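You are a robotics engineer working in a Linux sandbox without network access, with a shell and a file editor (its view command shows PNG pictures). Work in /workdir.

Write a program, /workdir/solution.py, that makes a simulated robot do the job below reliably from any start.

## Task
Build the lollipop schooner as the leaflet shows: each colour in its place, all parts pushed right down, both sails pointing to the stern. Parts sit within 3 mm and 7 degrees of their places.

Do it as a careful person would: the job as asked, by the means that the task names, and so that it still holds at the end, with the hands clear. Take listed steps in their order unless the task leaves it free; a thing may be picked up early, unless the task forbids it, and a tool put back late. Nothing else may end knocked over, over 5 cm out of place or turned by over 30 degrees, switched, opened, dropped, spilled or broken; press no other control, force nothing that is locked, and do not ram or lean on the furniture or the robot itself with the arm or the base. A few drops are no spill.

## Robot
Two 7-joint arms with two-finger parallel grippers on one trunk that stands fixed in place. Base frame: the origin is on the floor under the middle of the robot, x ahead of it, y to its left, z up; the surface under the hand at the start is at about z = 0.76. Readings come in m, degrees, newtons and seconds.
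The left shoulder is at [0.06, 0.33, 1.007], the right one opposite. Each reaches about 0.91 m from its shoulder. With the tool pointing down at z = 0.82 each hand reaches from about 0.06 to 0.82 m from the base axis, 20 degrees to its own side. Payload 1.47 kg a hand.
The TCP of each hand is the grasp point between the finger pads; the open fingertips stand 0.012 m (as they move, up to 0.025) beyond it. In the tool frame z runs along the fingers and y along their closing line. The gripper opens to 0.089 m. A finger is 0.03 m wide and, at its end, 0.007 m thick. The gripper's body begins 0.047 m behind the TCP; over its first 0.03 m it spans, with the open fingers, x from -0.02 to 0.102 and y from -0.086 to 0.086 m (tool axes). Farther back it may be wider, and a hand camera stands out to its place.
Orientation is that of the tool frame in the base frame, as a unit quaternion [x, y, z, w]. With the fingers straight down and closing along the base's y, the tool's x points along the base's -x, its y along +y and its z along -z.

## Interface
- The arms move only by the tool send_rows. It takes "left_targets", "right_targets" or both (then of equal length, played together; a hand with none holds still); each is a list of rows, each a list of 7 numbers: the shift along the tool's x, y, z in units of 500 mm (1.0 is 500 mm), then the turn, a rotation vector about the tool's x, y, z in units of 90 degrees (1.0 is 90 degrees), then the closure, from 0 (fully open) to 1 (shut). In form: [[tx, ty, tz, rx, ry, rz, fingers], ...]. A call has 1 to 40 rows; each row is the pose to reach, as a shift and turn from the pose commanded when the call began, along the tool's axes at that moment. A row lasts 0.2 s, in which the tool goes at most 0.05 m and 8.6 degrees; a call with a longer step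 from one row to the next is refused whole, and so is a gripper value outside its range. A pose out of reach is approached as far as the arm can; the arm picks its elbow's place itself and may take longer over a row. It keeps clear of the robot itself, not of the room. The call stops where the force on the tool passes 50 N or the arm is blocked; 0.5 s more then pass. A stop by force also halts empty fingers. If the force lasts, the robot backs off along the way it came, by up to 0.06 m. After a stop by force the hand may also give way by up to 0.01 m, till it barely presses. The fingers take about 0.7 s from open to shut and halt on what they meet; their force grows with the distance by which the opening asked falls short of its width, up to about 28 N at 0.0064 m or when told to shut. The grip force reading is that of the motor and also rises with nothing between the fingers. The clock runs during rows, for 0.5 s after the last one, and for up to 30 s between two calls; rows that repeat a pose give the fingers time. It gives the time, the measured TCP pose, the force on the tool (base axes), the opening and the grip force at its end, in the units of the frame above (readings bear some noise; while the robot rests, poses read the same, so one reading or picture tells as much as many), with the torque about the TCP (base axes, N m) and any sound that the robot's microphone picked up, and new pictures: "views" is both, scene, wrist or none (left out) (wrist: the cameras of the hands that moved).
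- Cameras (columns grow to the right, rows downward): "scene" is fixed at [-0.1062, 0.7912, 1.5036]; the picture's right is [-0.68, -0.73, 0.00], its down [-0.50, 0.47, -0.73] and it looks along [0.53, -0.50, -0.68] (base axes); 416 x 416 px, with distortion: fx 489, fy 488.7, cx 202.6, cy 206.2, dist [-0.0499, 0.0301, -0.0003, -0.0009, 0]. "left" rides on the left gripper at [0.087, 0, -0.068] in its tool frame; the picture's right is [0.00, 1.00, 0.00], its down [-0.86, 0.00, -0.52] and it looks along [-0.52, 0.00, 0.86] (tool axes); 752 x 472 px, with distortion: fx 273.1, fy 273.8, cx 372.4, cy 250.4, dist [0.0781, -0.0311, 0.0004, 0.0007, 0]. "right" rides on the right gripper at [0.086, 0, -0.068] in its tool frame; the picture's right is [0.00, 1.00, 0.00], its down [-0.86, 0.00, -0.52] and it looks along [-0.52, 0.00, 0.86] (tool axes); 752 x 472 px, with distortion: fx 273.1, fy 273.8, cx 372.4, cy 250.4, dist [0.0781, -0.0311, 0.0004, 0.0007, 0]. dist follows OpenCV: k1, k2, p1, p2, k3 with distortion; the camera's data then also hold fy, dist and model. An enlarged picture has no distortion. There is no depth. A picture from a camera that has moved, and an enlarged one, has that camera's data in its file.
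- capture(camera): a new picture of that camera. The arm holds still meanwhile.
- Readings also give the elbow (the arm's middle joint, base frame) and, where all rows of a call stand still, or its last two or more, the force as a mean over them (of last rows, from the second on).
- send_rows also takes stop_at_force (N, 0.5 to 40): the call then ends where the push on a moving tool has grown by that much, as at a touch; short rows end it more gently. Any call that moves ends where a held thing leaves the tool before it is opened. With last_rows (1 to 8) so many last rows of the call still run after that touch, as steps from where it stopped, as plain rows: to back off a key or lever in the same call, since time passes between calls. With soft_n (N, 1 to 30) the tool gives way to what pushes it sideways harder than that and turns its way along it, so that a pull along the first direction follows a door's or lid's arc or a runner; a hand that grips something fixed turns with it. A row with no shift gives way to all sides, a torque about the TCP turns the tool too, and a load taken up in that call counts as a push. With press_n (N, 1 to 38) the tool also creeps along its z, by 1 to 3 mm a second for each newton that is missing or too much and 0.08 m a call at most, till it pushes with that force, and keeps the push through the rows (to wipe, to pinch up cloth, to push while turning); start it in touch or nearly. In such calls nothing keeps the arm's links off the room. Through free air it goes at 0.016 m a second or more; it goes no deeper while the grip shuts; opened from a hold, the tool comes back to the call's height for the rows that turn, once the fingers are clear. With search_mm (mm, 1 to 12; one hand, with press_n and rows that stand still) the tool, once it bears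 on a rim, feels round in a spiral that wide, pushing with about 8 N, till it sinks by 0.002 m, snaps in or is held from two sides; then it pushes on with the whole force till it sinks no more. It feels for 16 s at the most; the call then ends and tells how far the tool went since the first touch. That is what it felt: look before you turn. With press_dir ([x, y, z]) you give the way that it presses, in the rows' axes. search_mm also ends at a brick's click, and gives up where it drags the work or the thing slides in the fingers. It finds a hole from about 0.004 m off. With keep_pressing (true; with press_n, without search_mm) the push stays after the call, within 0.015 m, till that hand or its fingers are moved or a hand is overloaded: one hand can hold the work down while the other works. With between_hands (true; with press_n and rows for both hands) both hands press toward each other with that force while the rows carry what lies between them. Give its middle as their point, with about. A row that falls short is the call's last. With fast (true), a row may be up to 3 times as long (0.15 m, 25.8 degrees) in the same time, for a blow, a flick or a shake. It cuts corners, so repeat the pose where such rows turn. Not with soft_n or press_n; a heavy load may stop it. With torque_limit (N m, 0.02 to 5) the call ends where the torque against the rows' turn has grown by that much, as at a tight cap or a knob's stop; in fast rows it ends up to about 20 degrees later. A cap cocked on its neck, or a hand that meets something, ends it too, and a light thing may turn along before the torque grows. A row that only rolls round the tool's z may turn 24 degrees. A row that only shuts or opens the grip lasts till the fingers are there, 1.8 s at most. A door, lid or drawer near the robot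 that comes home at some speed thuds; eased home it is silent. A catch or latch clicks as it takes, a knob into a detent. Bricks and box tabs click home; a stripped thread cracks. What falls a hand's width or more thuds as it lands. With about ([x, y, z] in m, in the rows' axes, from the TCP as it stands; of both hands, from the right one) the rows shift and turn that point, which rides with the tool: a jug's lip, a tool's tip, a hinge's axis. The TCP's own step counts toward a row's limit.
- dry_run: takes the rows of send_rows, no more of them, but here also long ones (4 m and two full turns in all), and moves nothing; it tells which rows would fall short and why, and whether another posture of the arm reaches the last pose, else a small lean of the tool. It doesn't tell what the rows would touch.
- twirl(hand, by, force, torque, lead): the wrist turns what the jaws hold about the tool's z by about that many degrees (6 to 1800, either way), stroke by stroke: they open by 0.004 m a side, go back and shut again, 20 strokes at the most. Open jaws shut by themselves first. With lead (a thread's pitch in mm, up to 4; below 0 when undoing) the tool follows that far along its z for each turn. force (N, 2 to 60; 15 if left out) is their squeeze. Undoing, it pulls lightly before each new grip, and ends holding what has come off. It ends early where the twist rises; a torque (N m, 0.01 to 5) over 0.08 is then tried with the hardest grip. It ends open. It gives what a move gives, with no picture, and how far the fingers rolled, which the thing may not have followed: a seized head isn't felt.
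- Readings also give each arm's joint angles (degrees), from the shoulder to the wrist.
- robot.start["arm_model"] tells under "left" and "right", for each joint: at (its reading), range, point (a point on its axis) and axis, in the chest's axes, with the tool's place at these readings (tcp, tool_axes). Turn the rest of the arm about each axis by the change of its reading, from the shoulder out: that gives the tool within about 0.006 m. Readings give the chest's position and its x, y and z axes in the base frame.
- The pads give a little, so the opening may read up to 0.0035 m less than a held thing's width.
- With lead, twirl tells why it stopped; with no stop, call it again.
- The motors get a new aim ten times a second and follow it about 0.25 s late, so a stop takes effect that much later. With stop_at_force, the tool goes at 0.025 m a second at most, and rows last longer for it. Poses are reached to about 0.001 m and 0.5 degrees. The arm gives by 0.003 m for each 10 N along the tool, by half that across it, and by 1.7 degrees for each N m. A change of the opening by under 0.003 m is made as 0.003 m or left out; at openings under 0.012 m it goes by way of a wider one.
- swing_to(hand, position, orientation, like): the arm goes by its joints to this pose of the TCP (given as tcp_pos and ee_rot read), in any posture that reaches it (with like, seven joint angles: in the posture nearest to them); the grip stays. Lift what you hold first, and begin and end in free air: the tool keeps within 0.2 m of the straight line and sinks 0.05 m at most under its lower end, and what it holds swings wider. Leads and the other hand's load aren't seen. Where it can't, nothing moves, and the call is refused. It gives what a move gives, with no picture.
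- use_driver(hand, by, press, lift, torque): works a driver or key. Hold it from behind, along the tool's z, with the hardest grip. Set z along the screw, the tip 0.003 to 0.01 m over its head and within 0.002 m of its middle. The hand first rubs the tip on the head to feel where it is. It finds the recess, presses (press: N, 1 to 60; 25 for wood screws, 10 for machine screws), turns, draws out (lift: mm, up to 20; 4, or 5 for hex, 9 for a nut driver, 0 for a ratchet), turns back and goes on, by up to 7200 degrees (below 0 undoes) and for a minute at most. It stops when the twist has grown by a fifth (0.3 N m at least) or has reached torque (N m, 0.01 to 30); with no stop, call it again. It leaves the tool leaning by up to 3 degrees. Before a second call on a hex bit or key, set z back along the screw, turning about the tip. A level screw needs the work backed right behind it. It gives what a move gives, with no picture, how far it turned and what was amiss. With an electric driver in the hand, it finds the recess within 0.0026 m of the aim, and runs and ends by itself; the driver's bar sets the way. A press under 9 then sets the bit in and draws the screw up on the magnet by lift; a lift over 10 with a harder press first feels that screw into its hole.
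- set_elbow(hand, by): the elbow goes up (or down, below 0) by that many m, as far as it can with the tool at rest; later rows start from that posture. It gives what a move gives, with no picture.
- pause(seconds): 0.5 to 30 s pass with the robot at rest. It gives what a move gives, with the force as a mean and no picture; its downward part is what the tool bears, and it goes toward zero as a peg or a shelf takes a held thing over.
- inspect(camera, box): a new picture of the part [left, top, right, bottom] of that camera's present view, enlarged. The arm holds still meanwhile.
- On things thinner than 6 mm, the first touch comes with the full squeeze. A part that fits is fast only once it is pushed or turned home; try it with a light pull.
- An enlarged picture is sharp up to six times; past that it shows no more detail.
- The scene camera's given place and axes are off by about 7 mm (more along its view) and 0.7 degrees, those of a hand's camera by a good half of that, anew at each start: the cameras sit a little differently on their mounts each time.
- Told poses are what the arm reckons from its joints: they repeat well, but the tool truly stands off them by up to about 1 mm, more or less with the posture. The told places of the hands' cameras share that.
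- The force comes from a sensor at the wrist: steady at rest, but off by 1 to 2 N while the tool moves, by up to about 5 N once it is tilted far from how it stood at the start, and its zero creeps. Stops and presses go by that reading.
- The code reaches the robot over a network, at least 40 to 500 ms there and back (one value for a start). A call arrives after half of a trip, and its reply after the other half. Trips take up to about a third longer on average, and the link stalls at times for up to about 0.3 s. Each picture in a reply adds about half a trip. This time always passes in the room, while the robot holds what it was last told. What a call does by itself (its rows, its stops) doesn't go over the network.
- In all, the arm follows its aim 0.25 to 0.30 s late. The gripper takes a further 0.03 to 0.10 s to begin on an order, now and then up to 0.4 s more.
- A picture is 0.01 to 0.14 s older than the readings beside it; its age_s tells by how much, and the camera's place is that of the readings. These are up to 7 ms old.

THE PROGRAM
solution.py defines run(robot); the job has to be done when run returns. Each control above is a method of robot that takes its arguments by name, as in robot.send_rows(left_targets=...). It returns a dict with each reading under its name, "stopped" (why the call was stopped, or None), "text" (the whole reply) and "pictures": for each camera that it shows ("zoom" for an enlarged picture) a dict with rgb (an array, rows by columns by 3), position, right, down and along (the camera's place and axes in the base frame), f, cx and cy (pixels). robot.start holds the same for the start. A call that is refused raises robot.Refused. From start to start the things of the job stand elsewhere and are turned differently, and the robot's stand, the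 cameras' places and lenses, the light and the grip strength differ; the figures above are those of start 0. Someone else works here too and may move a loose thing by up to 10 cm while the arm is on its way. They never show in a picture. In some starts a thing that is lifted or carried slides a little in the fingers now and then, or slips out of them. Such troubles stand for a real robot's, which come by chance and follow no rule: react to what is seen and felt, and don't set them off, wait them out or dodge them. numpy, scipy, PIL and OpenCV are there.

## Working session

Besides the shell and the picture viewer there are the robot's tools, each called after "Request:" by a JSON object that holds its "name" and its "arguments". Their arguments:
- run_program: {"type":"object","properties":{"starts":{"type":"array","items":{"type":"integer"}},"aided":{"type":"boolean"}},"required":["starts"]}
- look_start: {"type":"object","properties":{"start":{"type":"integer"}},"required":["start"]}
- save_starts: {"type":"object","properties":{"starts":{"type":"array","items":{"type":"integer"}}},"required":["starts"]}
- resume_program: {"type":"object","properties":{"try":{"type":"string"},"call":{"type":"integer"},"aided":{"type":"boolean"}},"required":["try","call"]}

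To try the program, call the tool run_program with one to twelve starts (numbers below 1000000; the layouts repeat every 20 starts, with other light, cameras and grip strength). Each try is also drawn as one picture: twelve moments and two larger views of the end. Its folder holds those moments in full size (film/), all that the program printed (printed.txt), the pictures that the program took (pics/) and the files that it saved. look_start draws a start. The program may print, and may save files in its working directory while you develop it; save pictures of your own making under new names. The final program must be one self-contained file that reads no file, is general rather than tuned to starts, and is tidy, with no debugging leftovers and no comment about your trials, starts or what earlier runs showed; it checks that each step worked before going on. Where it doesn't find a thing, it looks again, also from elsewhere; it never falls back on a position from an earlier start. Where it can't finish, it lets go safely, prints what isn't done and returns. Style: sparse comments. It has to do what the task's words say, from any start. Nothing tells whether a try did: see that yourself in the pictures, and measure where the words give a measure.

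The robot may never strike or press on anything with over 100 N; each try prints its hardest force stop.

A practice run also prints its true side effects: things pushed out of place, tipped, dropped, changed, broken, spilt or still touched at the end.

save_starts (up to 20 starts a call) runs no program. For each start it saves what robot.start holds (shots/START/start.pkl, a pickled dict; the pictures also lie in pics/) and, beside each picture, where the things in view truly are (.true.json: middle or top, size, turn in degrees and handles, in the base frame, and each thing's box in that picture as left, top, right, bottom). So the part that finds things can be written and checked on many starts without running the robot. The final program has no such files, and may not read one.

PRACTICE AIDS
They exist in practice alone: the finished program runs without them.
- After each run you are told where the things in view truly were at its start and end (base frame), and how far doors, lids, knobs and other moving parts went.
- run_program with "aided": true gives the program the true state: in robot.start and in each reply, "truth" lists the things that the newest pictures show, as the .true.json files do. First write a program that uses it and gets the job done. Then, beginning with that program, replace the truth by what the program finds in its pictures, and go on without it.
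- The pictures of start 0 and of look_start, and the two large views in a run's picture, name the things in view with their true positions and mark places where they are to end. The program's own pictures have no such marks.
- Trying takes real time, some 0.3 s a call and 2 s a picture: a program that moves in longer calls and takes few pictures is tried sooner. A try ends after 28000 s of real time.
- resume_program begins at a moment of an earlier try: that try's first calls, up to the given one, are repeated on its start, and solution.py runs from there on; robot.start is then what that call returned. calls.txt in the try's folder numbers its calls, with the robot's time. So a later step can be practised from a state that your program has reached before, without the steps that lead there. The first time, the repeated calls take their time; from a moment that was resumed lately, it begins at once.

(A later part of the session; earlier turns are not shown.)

Request:
{"name": "run_program", "arguments": {"starts": [200,201,202,203,204,205,206,207,208,209], "aided": false}}

```text
start 200: the program ran to its end; ended at 732 s after 426 calls; force stops 0; side effects: none; picture: runs/053_start200/film.png
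truly, at the start (base frame, m): boat hull middle [0.454, 0.245, 0.789], turned 10.0 degrees; mast middle [0.381, 0.524, 0.867], turned -88.0 degrees; red sail middle [0.529, 0.442, 0.817], turned -88.0 degrees; yellow pennant middle [0.411, 0.579, 0.779], turned -171.0 degrees; mast middle [0.383, 0.449, 0.867], turned -88.0 degrees; white sail middle [0.463, 0.449, 0.817], turned -88.0 degrees; blue pennant middle [0.332, 0.611, 0.779], turned -73.0 degrees; red lollipop middle [0.502, 0.009, 0.782], turned -16.0 degrees; teal lollipop middle [0.484, -0.072, 0.778], turned -14.0 degrees; teal lollipop middle [0.494, -0.095, 0.778], turned 170.0 degrees; red lollipop middle [0.528, -0.125, 0.811], turned -89.0 degrees; white cabin middle [0.425, 0.023, 0.786], turned 24.0 degrees; small lifebuoy middle [0.456, -0.139, 0.775], turned 69.0 degrees; red rudder middle [0.401, -0.076, 0.775], turned -105.0 degrees; lollipop board middle [0.453, -0.096, 0.785], turned -89.0 degrees; rigging board middle [0.452, 0.507, 0.782], turned -88.0 degrees
truly, at the end (base frame, m): boat hull middle [0.454, 0.245, 0.789], turned 10.0 degrees; mast middle [0.53, 0.258, 0.881], turned -132.0 degrees; red sail middle [0.499, 0.252, 0.905], turned 11.0 degrees; yellow pennant middle [0.514, 0.255, 0.97], turned 11.0 degrees; mast middle [0.427, 0.24, 0.881], turned -115.0 degrees; white sail middle [0.386, 0.231, 0.904], turned 12.0 degrees; blue pennant middle [0.409, 0.236, 0.969], turned 10.0 degrees; red lollipop middle [0.505, 0.221, 0.825], turned -54.0 degrees; teal lollipop middle [0.493, 0.285, 0.825], turned -12.0 degrees; teal lollipop middle [0.457, 0.212, 0.825], turned 7.0 degrees; red lollipop middle [0.446, 0.278, 0.825], turned -57.0 degrees; white cabin middle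 [0.372, 0.23, 0.827], turned 10.0 degrees; small lifebuoy middle [0.372, 0.231, 0.842], turned -170.0 degrees; red rudder middle [0.306, 0.219, 0.799], turned 10.0 degrees; rigging board middle [0.451, 0.507, 0.782], turned -88.0 degrees; side plate middle [0.43, -0.54, 0.77], turned -90.0 degrees
Trouble: the teal lollipop is not where it was.
The schooner is built.

start 201: the program ran to its end; ended at 838 s after 416 calls; force stops 0; side effects: none; picture: runs/053_start201/film.png
truly, at the start (base frame, m): boat hull middle [0.417, 0.192, 0.789], turned 62.0 degrees; mast middle [0.38, 0.527, 0.867], turned -93.0 degrees; red sail middle [0.519, 0.432, 0.817], turned -93.0 degrees; yellow pennant middle [0.417, 0.597, 0.779], turned -124.0 degrees; mast middle [0.375, 0.452, 0.867], turned -93.0 degrees; white sail middle [0.455, 0.445, 0.817], turned -93.0 degrees; blue pennant middle [0.418, 0.656, 0.77], turned -2.0 degrees; red lollipop middle [0.576, -0.015, 0.782], turned 177.0 degrees; teal lollipop middle [0.507, -0.091, 0.782], turned -170.0 degrees; teal lollipop middle [0.57, -0.219, 0.778], turned 15.0 degrees; red lollipop middle [0.498, -0.137, 0.778], turned -9.0 degrees; white cabin middle [0.365, -0.151, 0.786], turned -90.0 degrees; small lifebuoy middle [0.463, -0.244, 0.775], turned -144.0 degrees; red rudder middle [0.468, -0.015, 0.775], turned 53.0 degrees; rigging board middle [0.448, 0.503, 0.782], turned -93.0 degrees; lollipop board middle [0.462, -0.115, 0.785], turned -90.0 degrees
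truly, at the end (base frame, m): boat hull middle [0.417, 0.192, 0.789], turned 62.0 degrees; mast middle [0.404, 0.168, 0.881], turned -139.0 degrees; red sail middle [0.437, 0.231, 0.904], turned 61.0 degrees; yellow pennant middle [0.445, 0.244, 0.97], turned 62.0 degrees; mast middle [0.453, 0.259, 0.881], turned -122.0 degrees; white sail middle [0.384, 0.131, 0.904], turned 62.0 degrees; blue pennant middle [0.396, 0.152, 0.97], turned 63.0 degrees; red lollipop middle [0.386, 0.206, 0.825], turned 117.0 degrees; teal lollipop middle [0.445, 0.174, 0.825], turned 121.0 degrees; teal lollipop middle [0.409, 0.247, 0.825], turned 108.0 degrees; red lollipop middle [0.466, 0.217, 0.825], turned 161.0 degrees; white cabin middle [0.377, 0.119, 0.827], turned -118.0 degrees; small lifebuoy middle [0.378, 0.119, 0.842], turned 152.0 degrees; red rudder middle [0.346, 0.06, 0.799], turned 63.0 degrees; rigging board middle [0.448, 0.503, 0.782], turned -93.0 degrees; side plate middle [0.43, -0.54, 0.77], turned -90.0 degrees
The schooner is built.

start 202: the program ran to its end; ended at 910 s after 529 calls; force stops 0; side effects: none; picture: runs/053_start202/film.png
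truly, at the start (base frame, m): boat hull middle [0.497, 0.251, 0.789], turned -102.0 degrees; mast middle [0.418, 0.584, 0.867], turned -89.0 degrees; red sail middle [0.565, 0.5, 0.817], turned -89.0 degrees; yellow pennant middle [0.442, 0.453, 0.779], turned 44.0 degrees; mast middle [0.42, 0.509, 0.867], turned -89.0 degrees; white sail middle [0.5, 0.508, 0.817], turned -89.0 degrees; blue pennant middle [0.449, 0.585, 0.779], turned 101.0 degrees; red lollipop middle [0.618, 0.041, 0.782], turned -174.0 degrees; teal lollipop middle [0.548, -0.026, 0.782], turned 7.0 degrees; teal lollipop middle [0.558, -0.181, 0.782], turned -143.0 degrees; red lollipop middle [0.621, -0.117, 0.79], turned 167.0 degrees; white cabin middle [0.379, 0.036, 0.783], turned 94.0 degrees; small lifebuoy middle [0.421, -0.083, 0.775], turned 166.0 degrees; red rudder middle [0.509, 0.058, 0.774], turned 4.0 degrees; lollipop board middle [0.512, -0.065, 0.785], turned -90.0 degrees; rigging board middle [0.489, 0.565, 0.782], turned -89.0 degrees
truly, at the end (base frame, m): boat hull middle [0.497, 0.251, 0.789], turned -102.0 degrees; mast middle [0.502, 0.277, 0.881], turned -125.0 degrees; red sail middle [0.489, 0.208, 0.904], turned -104.0 degrees; yellow pennant middle [0.485, 0.195, 0.97], turned -102.0 degrees; mast middle [0.481, 0.177, 0.881], turned 14.0 degrees; white sail middle [0.511, 0.318, 0.904], turned -102.0 degrees; blue pennant middle [0.506, 0.295, 0.969], turned -101.0 degrees; red lollipop middle [0.456, 0.214, 0.825], turned 137.0 degrees; teal lollipop middle [0.466, 0.261, 0.825], turned -163.0 degrees; teal lollipop middle [0.519, 0.2, 0.825], turned -155.0 degrees; red lollipop middle [0.529, 0.248, 0.825], turned 137.0 degrees; white cabin middle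 [0.514, 0.332, 0.827], turned 79.0 degrees; small lifebuoy middle [0.514, 0.331, 0.842], turned 168.0 degrees; red rudder middle [0.528, 0.397, 0.799], turned -102.0 degrees; side plate middle [0.48, -0.49, 0.77], turned -90.0 degrees; rigging board middle [0.489, 0.564, 0.782], turned -89.0 degrees
Trouble: no hold on the lifebuoy.
The schooner is built.

start 203: the program ran to its end; ended at 803 s after 489 calls; force stops 0; side effects: none; picture: runs/053_start203/film.png
truly, at the start (base frame, m): boat hull middle [0.514, 0.2, 0.789], turned -95.0 degrees; mast middle [0.385, 0.534, 0.867], turned -92.0 degrees; red sail middle [0.527, 0.44, 0.817], turned -92.0 degrees; yellow pennant middle [0.46, 0.664, 0.765], turned 0.0 degrees; mast middle [0.382, 0.459, 0.867], turned -92.0 degrees; white sail middle [0.462, 0.453, 0.817], turned -92.0 degrees; blue pennant middle [0.479, 0.604, 0.779], turned -24.0 degrees; red lollipop middle [0.492, 0.062, 0.773], turned 51.0 degrees; teal lollipop middle [0.617, -0.105, 0.769], turned -38.0 degrees; teal lollipop middle [0.497, -0.209, 0.782], turned 4.0 degrees; red lollipop middle [0.562, -0.125, 0.791], turned 85.0 degrees; white cabin middle [0.366, -0.007, 0.786], turned -136.0 degrees; small lifebuoy middle [0.367, -0.214, 0.775], turned 69.0 degrees; red rudder middle [0.468, -0.057, 0.775], turned -32.0 degrees; lollipop board middle [0.462, -0.115, 0.785], turned -90.0 degrees; schooner leaflet middle [0.72, 0.18, 0.893], turned -90.0 degrees
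truly, at the end (base frame, m): boat hull middle [0.514, 0.2, 0.789], turned -95.0 degrees; mast middle [0.517, 0.227, 0.881], turned -20.0 degrees; red sail middle [0.51, 0.156, 0.905], turned -95.0 degrees; yellow pennant middle [0.509, 0.142, 0.97], turned -95.0 degrees; mast middle [0.508, 0.124, 0.881], turned -143.0 degrees; white sail middle [0.521, 0.269, 0.904], turned -94.0 degrees; blue pennant middle [0.519, 0.245, 0.97], turned -95.0 degrees; red lollipop middle [0.479, 0.159, 0.825], turned -167.0 degrees; teal lollipop middle [0.542, 0.151, 0.825], turned 48.0 degrees; teal lollipop middle [0.482, 0.205, 0.825], turned 110.0 degrees; red lollipop middle [0.547, 0.201, 0.825], turned 138.0 degrees; white cabin middle [0.522, 0.283, 0.827], turned -95.0 degrees; small lifebuoy middle [0.522, 0.283, 0.842], turned -5.0 degrees; red rudder middle [0.528, 0.349, 0.799], turned -94.0 degrees; rigging board middle [0.455, 0.511, 0.782], turned -92.0 degrees; side plate middle [0.43, -0.54, 0.77], turned -90.0 degrees
The schooner is built.

start 204: the program ran to its end; ended at 757 s after 448 calls; force stops 0; side effects: none; picture: runs/053_start204/film.png
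truly, at the start (base frame, m): boat hull middle [0.475, 0.263, 0.789], turned -92.0 degrees; mast middle [0.392, 0.585, 0.867], turned -90.0 degrees; red sail middle [0.537, 0.498, 0.817], turned -90.0 degrees; yellow pennant middle [0.456, 0.607, 0.779], turned -81.0 degrees; mast middle [0.392, 0.51, 0.867], turned -90.0 degrees; white sail middle [0.472, 0.508, 0.817], turned -90.0 degrees; blue pennant middle [0.423, 0.672, 0.779], turned -147.0 degrees; red lollipop middle [0.499, 0.039, 0.782], turned -25.0 degrees; teal lollipop middle [0.568, -0.033, 0.79], turned 12.0 degrees; teal lollipop middle [0.57, -0.199, 0.773], turned -48.0 degrees; red lollipop middle [0.488, -0.127, 0.782], turned 164.0 degrees; white cabin middle [0.367, 0.057, 0.786], turned -128.0 degrees; small lifebuoy middle [0.368, -0.171, 0.775], turned -27.0 degrees; red rudder middle [0.475, -0.175, 0.775], turned -89.0 degrees; rigging board middle [0.462, 0.565, 0.782], turned -90.0 degrees; striped menu card middle [0.694, 0.606, 0.802], turned -55.0 degrees
truly, at the end (base frame, m): boat hull middle [0.476, 0.263, 0.789], turned -92.0 degrees; mast middle [0.474, 0.187, 0.881], turned -146.0 degrees; red sail middle [0.474, 0.219, 0.904], turned -91.0 degrees; yellow pennant middle [0.474, 0.204, 0.97], turned -91.0 degrees; mast middle [0.476, 0.29, 0.881], turned -129.0 degrees; white sail middle [0.477, 0.333, 0.904], turned -91.0 degrees; blue pennant middle [0.477, 0.308, 0.97], turned -91.0 degrees; red lollipop middle [0.508, 0.265, 0.825], turned -47.0 degrees; teal lollipop middle [0.508, 0.217, 0.825], turned -35.0 degrees; teal lollipop middle [0.442, 0.266, 0.825], turned 131.0 degrees; red lollipop middle [0.44, 0.219, 0.825], turned 107.0 degrees; white cabin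 middle [0.478, 0.346, 0.827], turned -92.0 degrees; small lifebuoy middle [0.478, 0.347, 0.842], turned -91.0 degrees; red rudder middle [0.48, 0.413, 0.799], turned -92.0 degrees; side plate middle [0.43, -0.49, 0.77], turned -90.0 degrees; rigging board middle [0.462, 0.565, 0.782], turned -90.0 degrees
Trouble: the red lollipop cannot be passed to the other hand.
The schooner is built.

start 205: the program ran to its end; ended at 9184 s after 5441 calls; force stops 0; side effects: none; picture: runs/053_start205/film.png
truly, at the start (base frame, m): boat hull middle [0.553, 0.074, 0.789], turned 5.0 degrees; mast middle [0.492, 0.385, 0.867], turned -90.0 degrees; red sail middle [0.637, 0.297, 0.817], turned -90.0 degrees; yellow pennant middle [0.467, 0.432, 0.779], turned 173.0 degrees; mast middle [0.492, 0.31, 0.867], turned -90.0 degrees; white sail middle [0.572, 0.307, 0.817], turned -90.0 degrees; blue pennant middle [0.413, 0.288, 0.764], turned 51.0 degrees; red lollipop middle [0.591, -0.142, 0.774], turned 178.0 degrees; teal lollipop middle [0.712, -0.221, 0.769], turned -153.0 degrees; teal lollipop middle [0.725, -0.283, 0.769], turned 83.0 degrees; red lollipop middle [0.595, -0.277, 0.782], turned 180.0 degrees; white cabin middle [0.465, -0.171, 0.786], turned -149.0 degrees; small lifebuoy middle [0.574, -0.377, 0.775], turned 15.0 degrees; red rudder middle [0.458, -0.317, 0.775], turned -78.0 degrees; lollipop board middle [0.562, -0.265, 0.785], turned -90.0 degrees; rigging board middle [0.562, 0.365, 0.782], turned -90.0 degrees
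truly, at the end (base frame, m): boat hull middle [0.552, 0.074, 0.789], turned 5.0 degrees; mast middle [0.651, 0.197, 0.794], turned 119.0 degrees; red sail middle [0.462, 0.587, 0.808], turned -100.0 degrees; yellow pennant middle [0.467, 0.432, 0.779], turned 173.0 degrees; mast middle [0.525, 0.071, 0.881], turned -118.0 degrees; white sail middle [0.483, 0.066, 0.903], turned 6.0 degrees; blue pennant middle [0.413, 0.288, 0.764], turned 51.0 degrees; red lollipop middle [0.545, 0.106, 0.825], turned 83.0 degrees; teal lollipop middle [0.594, 0.111, 0.825], turned -131.0 degrees; teal lollipop middle [0.553, 0.04, 0.825], turned -76.0 degrees; red lollipop middle [0.601, 0.046, 0.825], turned -140.0 degrees; white cabin middle [0.47, 0.066, 0.827], turned -175.0 degrees; small lifebuoy middle [0.471, 0.066, 0.842], turned 95.0 degrees; red rudder middle [0.403, 0.06, 0.799], turned 5.0 degrees; side plate middle [0.53, 0.79, 0.77], turned -90.0 degrees; side plate middle [0.53, -0.69, 0.77], turned -90.0 degrees
Trouble: the foresail does not go on.
Trouble: no way to hold the red sail for its place.
Trouble: no way to hold the red sail for its place.
Trouble: no way to hold the red sail for its place.
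Trouble: no way to hold the red sail for its place.
Trouble: no way to hold the red sail for its place.
Trouble: no way to hold the red sail for its place.
Trouble: no way to hold the red sail for its place.
Trouble: no way to hold the red sail for its place.
Trouble: no way to hold the red sail for its place.
Trouble: no way to hold the red sail for its place.
Trouble: no way to hold the red sail for its place.
Trouble: no way to hold the red sail for its place.
Trouble: no way to hold the red sail for its place.
Trouble: no way to hold the red sail for its place.
Trouble: no way to hold the red sail for its place.
Trouble: no way to hold the red sail for its place.
Trouble: no way to hold the red sail for its place.
Trouble: no way to hold the red sail for its place.
Trouble: no way to hold the red sail for its place.
Trouble: no way to hold the red sail for its place.
Trouble: no way to hold the red sail for its place.
Trouble: no way to hold the red sail for its place.
Trouble: no way to hold the red sail for its place.
Trouble: no way to hold the red sail for its place.
Trouble: no way to hold the red sail for its place.
Trouble: no way to hold the red sail for its place.
Trouble: no way to hold the red sail for its place.
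Trouble: no way to hold the red sail for its place.
Trouble: no way to hold the red sail for its place.
Trouble: no way to hold the red sail for its place.
Not done: foresail, main pennant, fore pennant.

start 206: the program ran to its end; ended at 685 s after 403 calls; force stops 0; side effects: none; picture: runs/053_start206/film.png
truly, at the start (base frame, m): boat hull middle [0.454, 0.104, 0.789], turned -173.0 degrees; mast middle [0.38, 0.365, 0.867], turned -86.0 degrees; red sail middle [0.531, 0.287, 0.817], turned -86.0 degrees; yellow pennant middle [0.423, 0.371, 0.779], turned 81.0 degrees; mast middle [0.385, 0.29, 0.867], turned -86.0 degrees; white sail middle [0.465, 0.293, 0.817], turned -86.0 degrees; blue pennant middle [0.407, 0.468, 0.779], turned 76.0 degrees; red lollipop middle [0.493, -0.161, 0.782], turned 178.0 degrees; teal lollipop middle [0.496, -0.244, 0.782], turned -164.0 degrees; teal lollipop middle [0.574, -0.356, 0.782], turned 161.0 degrees; red lollipop middle [0.536, -0.294, 0.811], turned -90.0 degrees; white cabin middle [0.346, -0.367, 0.786], turned -22.0 degrees; small lifebuoy middle [0.37, -0.169, 0.775], turned 61.0 degrees; red rudder middle [0.575, -0.264, 0.775], turned 138.0 degrees; rigging board middle [0.452, 0.349, 0.782], turned -86.0 degrees; lollipop board middle [0.462, -0.265, 0.785], turned -90.0 degrees
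truly, at the end (base frame, m): boat hull middle [0.453, 0.104, 0.789], turned -172.0 degrees; mast middle [0.377, 0.094, 0.881], turned -118.0 degrees; red sail middle [0.409, 0.098, 0.904], turned -173.0 degrees; yellow pennant middle [0.393, 0.096, 0.97], turned -172.0 degrees; mast middle [0.479, 0.108, 0.881], turned -126.0 degrees; white sail middle [0.521, 0.113, 0.904], turned -173.0 degrees; blue pennant middle [0.497, 0.11, 0.969], turned -172.0 degrees; red lollipop middle [0.405, 0.13, 0.825], turned 1.0 degrees; teal lollipop middle [0.451, 0.138, 0.825], turned -36.0 degrees; teal lollipop middle [0.413, 0.066, 0.825], turned 150.0 degrees; red lollipop middle [0.459, 0.072, 0.825], turned -167.0 degrees; white cabin middle [0.535, 0.116, 0.827], turned 8.0 degrees; small lifebuoy middle [0.534, 0.116, 0.842], turned 98.0 degrees; red rudder middle [0.601, 0.125, 0.799], turned -173.0 degrees; rigging board middle [0.452, 0.35, 0.782], turned -86.0 degrees; side plate middle [0.43, -0.69, 0.77], turned -90.0 degrees
The schooner is built.

start 207: the program ran to its end; ended at 728 s after 390 calls; force stops 0; side effects: none; picture: runs/053_start207/film.png
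truly, at the start (base frame, m): boat hull middle [0.427, 0.098, 0.789], turned -112.0 degrees; mast middle [0.392, 0.435, 0.867], turned -90.0 degrees; red sail middle [0.537, 0.347, 0.817], turned -90.0 degrees; yellow pennant middle [0.335, 0.497, 0.779], turned -51.0 degrees; mast middle [0.392, 0.36, 0.867], turned -90.0 degrees; white sail middle [0.472, 0.357, 0.817], turned -90.0 degrees; blue pennant middle [0.479, 0.529, 0.779], turned -141.0 degrees; red lollipop middle [0.577, -0.121, 0.79], turned -157.0 degrees; teal lollipop middle [0.571, -0.249, 0.79], turned 74.0 degrees; teal lollipop middle [0.486, -0.355, 0.778], turned 91.0 degrees; red lollipop middle [0.437, -0.292, 0.778], turned -136.0 degrees; white cabin middle [0.348, -0.204, 0.786], turned 60.0 degrees; small lifebuoy middle [0.466, -0.11, 0.775], turned -31.0 degrees; red rudder middle [0.404, -0.13, 0.775], turned 18.0 degrees; rigging board middle [0.462, 0.415, 0.782], turned -90.0 degrees; striped menu card middle [0.694, 0.456, 0.802], turned -55.0 degrees
truly, at the end (base frame, m): boat hull middle [0.427, 0.098, 0.789], turned -112.0 degrees; mast middle [0.437, 0.123, 0.881], turned -123.0 degrees; red sail middle [0.411, 0.058, 0.904], turned -112.0 degrees; yellow pennant middle [0.405, 0.045, 0.97], turned -111.0 degrees; mast middle [0.399, 0.028, 0.881], turned -130.0 degrees; white sail middle [0.453, 0.163, 0.903], turned -112.0 degrees; blue pennant middle [0.444, 0.141, 0.969], turned -111.0 degrees; red lollipop middle [0.458, 0.089, 0.825], turned 129.0 degrees; teal lollipop middle [0.441, 0.044, 0.825], turned 33.0 degrees; teal lollipop middle [0.397, 0.114, 0.825], turned 94.0 degrees; red lollipop middle [0.379, 0.07, 0.825], turned -140.0 degrees; white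 cabin middle [0.458, 0.176, 0.827], turned 68.0 degrees; small lifebuoy middle [0.458, 0.176, 0.842], turned 68.0 degrees; red rudder middle [0.482, 0.238, 0.799], turned -111.0 degrees; rigging board middle [0.462, 0.415, 0.782], turned -90.0 degrees; side plate middle [0.43, -0.64, 0.77], turned -90.0 degrees
The schooner is built.

start 208: the program ran to its end; ended at 801 s after 468 calls; force stops 0; side effects: none; picture: runs/053_start208/film.png
truly, at the start (base frame, m): boat hull middle [0.64, 0.055, 0.789], turned 97.0 degrees; mast middle [0.592, 0.385, 0.867], turned -90.0 degrees; red sail middle [0.737, 0.297, 0.817], turned -90.0 degrees; yellow pennant middle [0.674, 0.51, 0.77], turned -3.0 degrees; mast middle [0.592, 0.31, 0.867], turned -90.0 degrees; white sail middle [0.672, 0.307, 0.817], turned -90.0 degrees; blue pennant middle [0.557, 0.433, 0.779], turned -153.0 degrees; red lollipop middle [0.79, -0.123, 0.769], turned 21.0 degrees; teal lollipop middle [0.781, -0.238, 0.782], turned -3.0 degrees; teal lollipop middle [0.751, -0.432, 0.769], turned 116.0 degrees; red lollipop middle [0.763, -0.347, 0.792], turned 97.0 degrees; white cabin middle [0.648, -0.303, 0.786], turned 150.0 degrees; small lifebuoy middle [0.569, -0.314, 0.775], turned -31.0 degrees; red rudder middle [0.551, -0.379, 0.789], turned 97.0 degrees; side plate middle [0.63, 0.79, 0.77], turned -90.0 degrees
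truly, at the end (base frame, m): boat hull middle [0.64, 0.055, 0.789], turned 97.0 degrees; mast middle [0.631, 0.129, 0.881], turned -120.0 degrees; red sail middle [0.635, 0.097, 0.904], turned 96.0 degrees; yellow pennant middle [0.633, 0.111, 0.969], turned 97.0 degrees; mast middle [0.643, 0.028, 0.881], turned -113.0 degrees; white sail middle [0.647, -0.014, 0.904], turned 96.0 degrees; blue pennant middle [0.645, 0.009, 0.97], turned 96.0 degrees; red lollipop middle [0.668, 0.104, 0.825], turned -158.0 degrees; teal lollipop middle [0.673, 0.056, 0.825], turned -11.0 degrees; teal lollipop middle [0.601, 0.095, 0.825], turned -142.0 degrees; red lollipop middle [0.608, 0.047, 0.825], turned -160.0 degrees; white cabin middle [0.65, -0.028, 0.827], turned 97.0 degrees; small lifebuoy middle [0.65, -0.027, 0.842], turned -83.0 degrees; red rudder middle [0.658, -0.094, 0.799], turned 97.0 degrees; side plate middle [0.63, -0.69, 0.77], turned -90.0 degrees
Trouble: the left arm was stopped on its way.
The schooner is built.

start 209: the program ran to its end; ended at 767 s after 453 calls; force stops 0; side effects: none; picture: runs/053_start209/film.png
truly, at the start (base frame, m): boat hull middle [0.443, 0.09, 0.789], turned -92.0 degrees; mast middle [0.381, 0.413, 0.867], turned -87.0 degrees; red sail middle [0.53, 0.332, 0.817], turned -87.0 degrees; yellow pennant middle [0.389, 0.52, 0.779], turned 0.0 degrees; mast middle [0.384, 0.338, 0.867], turned -87.0 degrees; white sail middle [0.464, 0.339, 0.817], turned -87.0 degrees; blue pennant middle [0.37, 0.476, 0.779], turned -50.0 degrees; red lollipop middle [0.605, -0.079, 0.769], turned -158.0 degrees; teal lollipop middle [0.536, -0.186, 0.811], turned -90.0 degrees; teal lollipop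 middle [0.491, -0.293, 0.782], turned -5.0 degrees; red lollipop middle [0.537, -0.245, 0.811], turned -90.0 degrees; white cabin middle [0.371, -0.113, 0.786], turned -105.0 degrees; small lifebuoy middle [0.336, -0.317, 0.773], turned -17.0 degrees; red rudder middle [0.552, -0.365, 0.771], turned -101.0 degrees; rigging board middle [0.452, 0.396, 0.782], turned -87.0 degrees; lollipop board middle [0.462, -0.215, 0.785], turned -90.0 degrees
truly, at the end (base frame, m): boat hull middle [0.443, 0.09, 0.789], turned -92.0 degrees; mast middle [0.44, 0.014, 0.881], turned -150.0 degrees; red sail middle [0.441, 0.046, 0.904], turned -92.0 degrees; yellow pennant middle [0.441, 0.031, 0.97], turned -92.0 degrees; mast middle [0.444, 0.116, 0.881], turned -116.0 degrees; white sail middle [0.446, 0.159, 0.904], turned -93.0 degrees; blue pennant middle [0.445, 0.135, 0.97], turned -92.0 degrees; red lollipop middle [0.408, 0.046, 0.825], turned -60.0 degrees; teal lollipop middle [0.474, 0.044, 0.825], turned -37.0 degrees; teal lollipop middle [0.409, 0.093, 0.825], turned 55.0 degrees; red lollipop middle [0.476, 0.091, 0.825], turned 63.0 degrees; white cabin middle [0.446, 0.172, 0.827], turned -92.0 degrees; small lifebuoy middle [0.447, 0.172, 0.842], turned -3.0 degrees; red rudder middle [0.449, 0.239, 0.799], turned -92.0 degrees; rigging board middle [0.452, 0.396, 0.782], turned -88.0 degrees; side plate middle [0.43, -0.64, 0.77], turned -90.0 degrees
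Trouble: no hold on the red lollipop.
Trouble: no hold on the red lollipop.
Trouble: no hold on the red lollipop.
The schooner is built.
```

```bash
cd /workdir; ls runs/053_start205 | head; ls runs/053_start205/pics | wc -l; cat runs/053_start205/printed.txt | head -5; sed -n 1,3p runs/053_start205/calls.txt | cut -c1-300
```

```text
calls.txt
film
film.png
pics
printed.txt
solution.py
2304
Trouble: the foresail does not go on.
Trouble: no way to hold the red sail for its place.
Trouble: no way to hold the red sail for its place.
Trouble: no way to hold the red sail for its place.
Trouble: no way to hold the red sail for its place.
1 1.5 s send_rows
2 2.6 s send_rows
3 4.2 s send_rows
```

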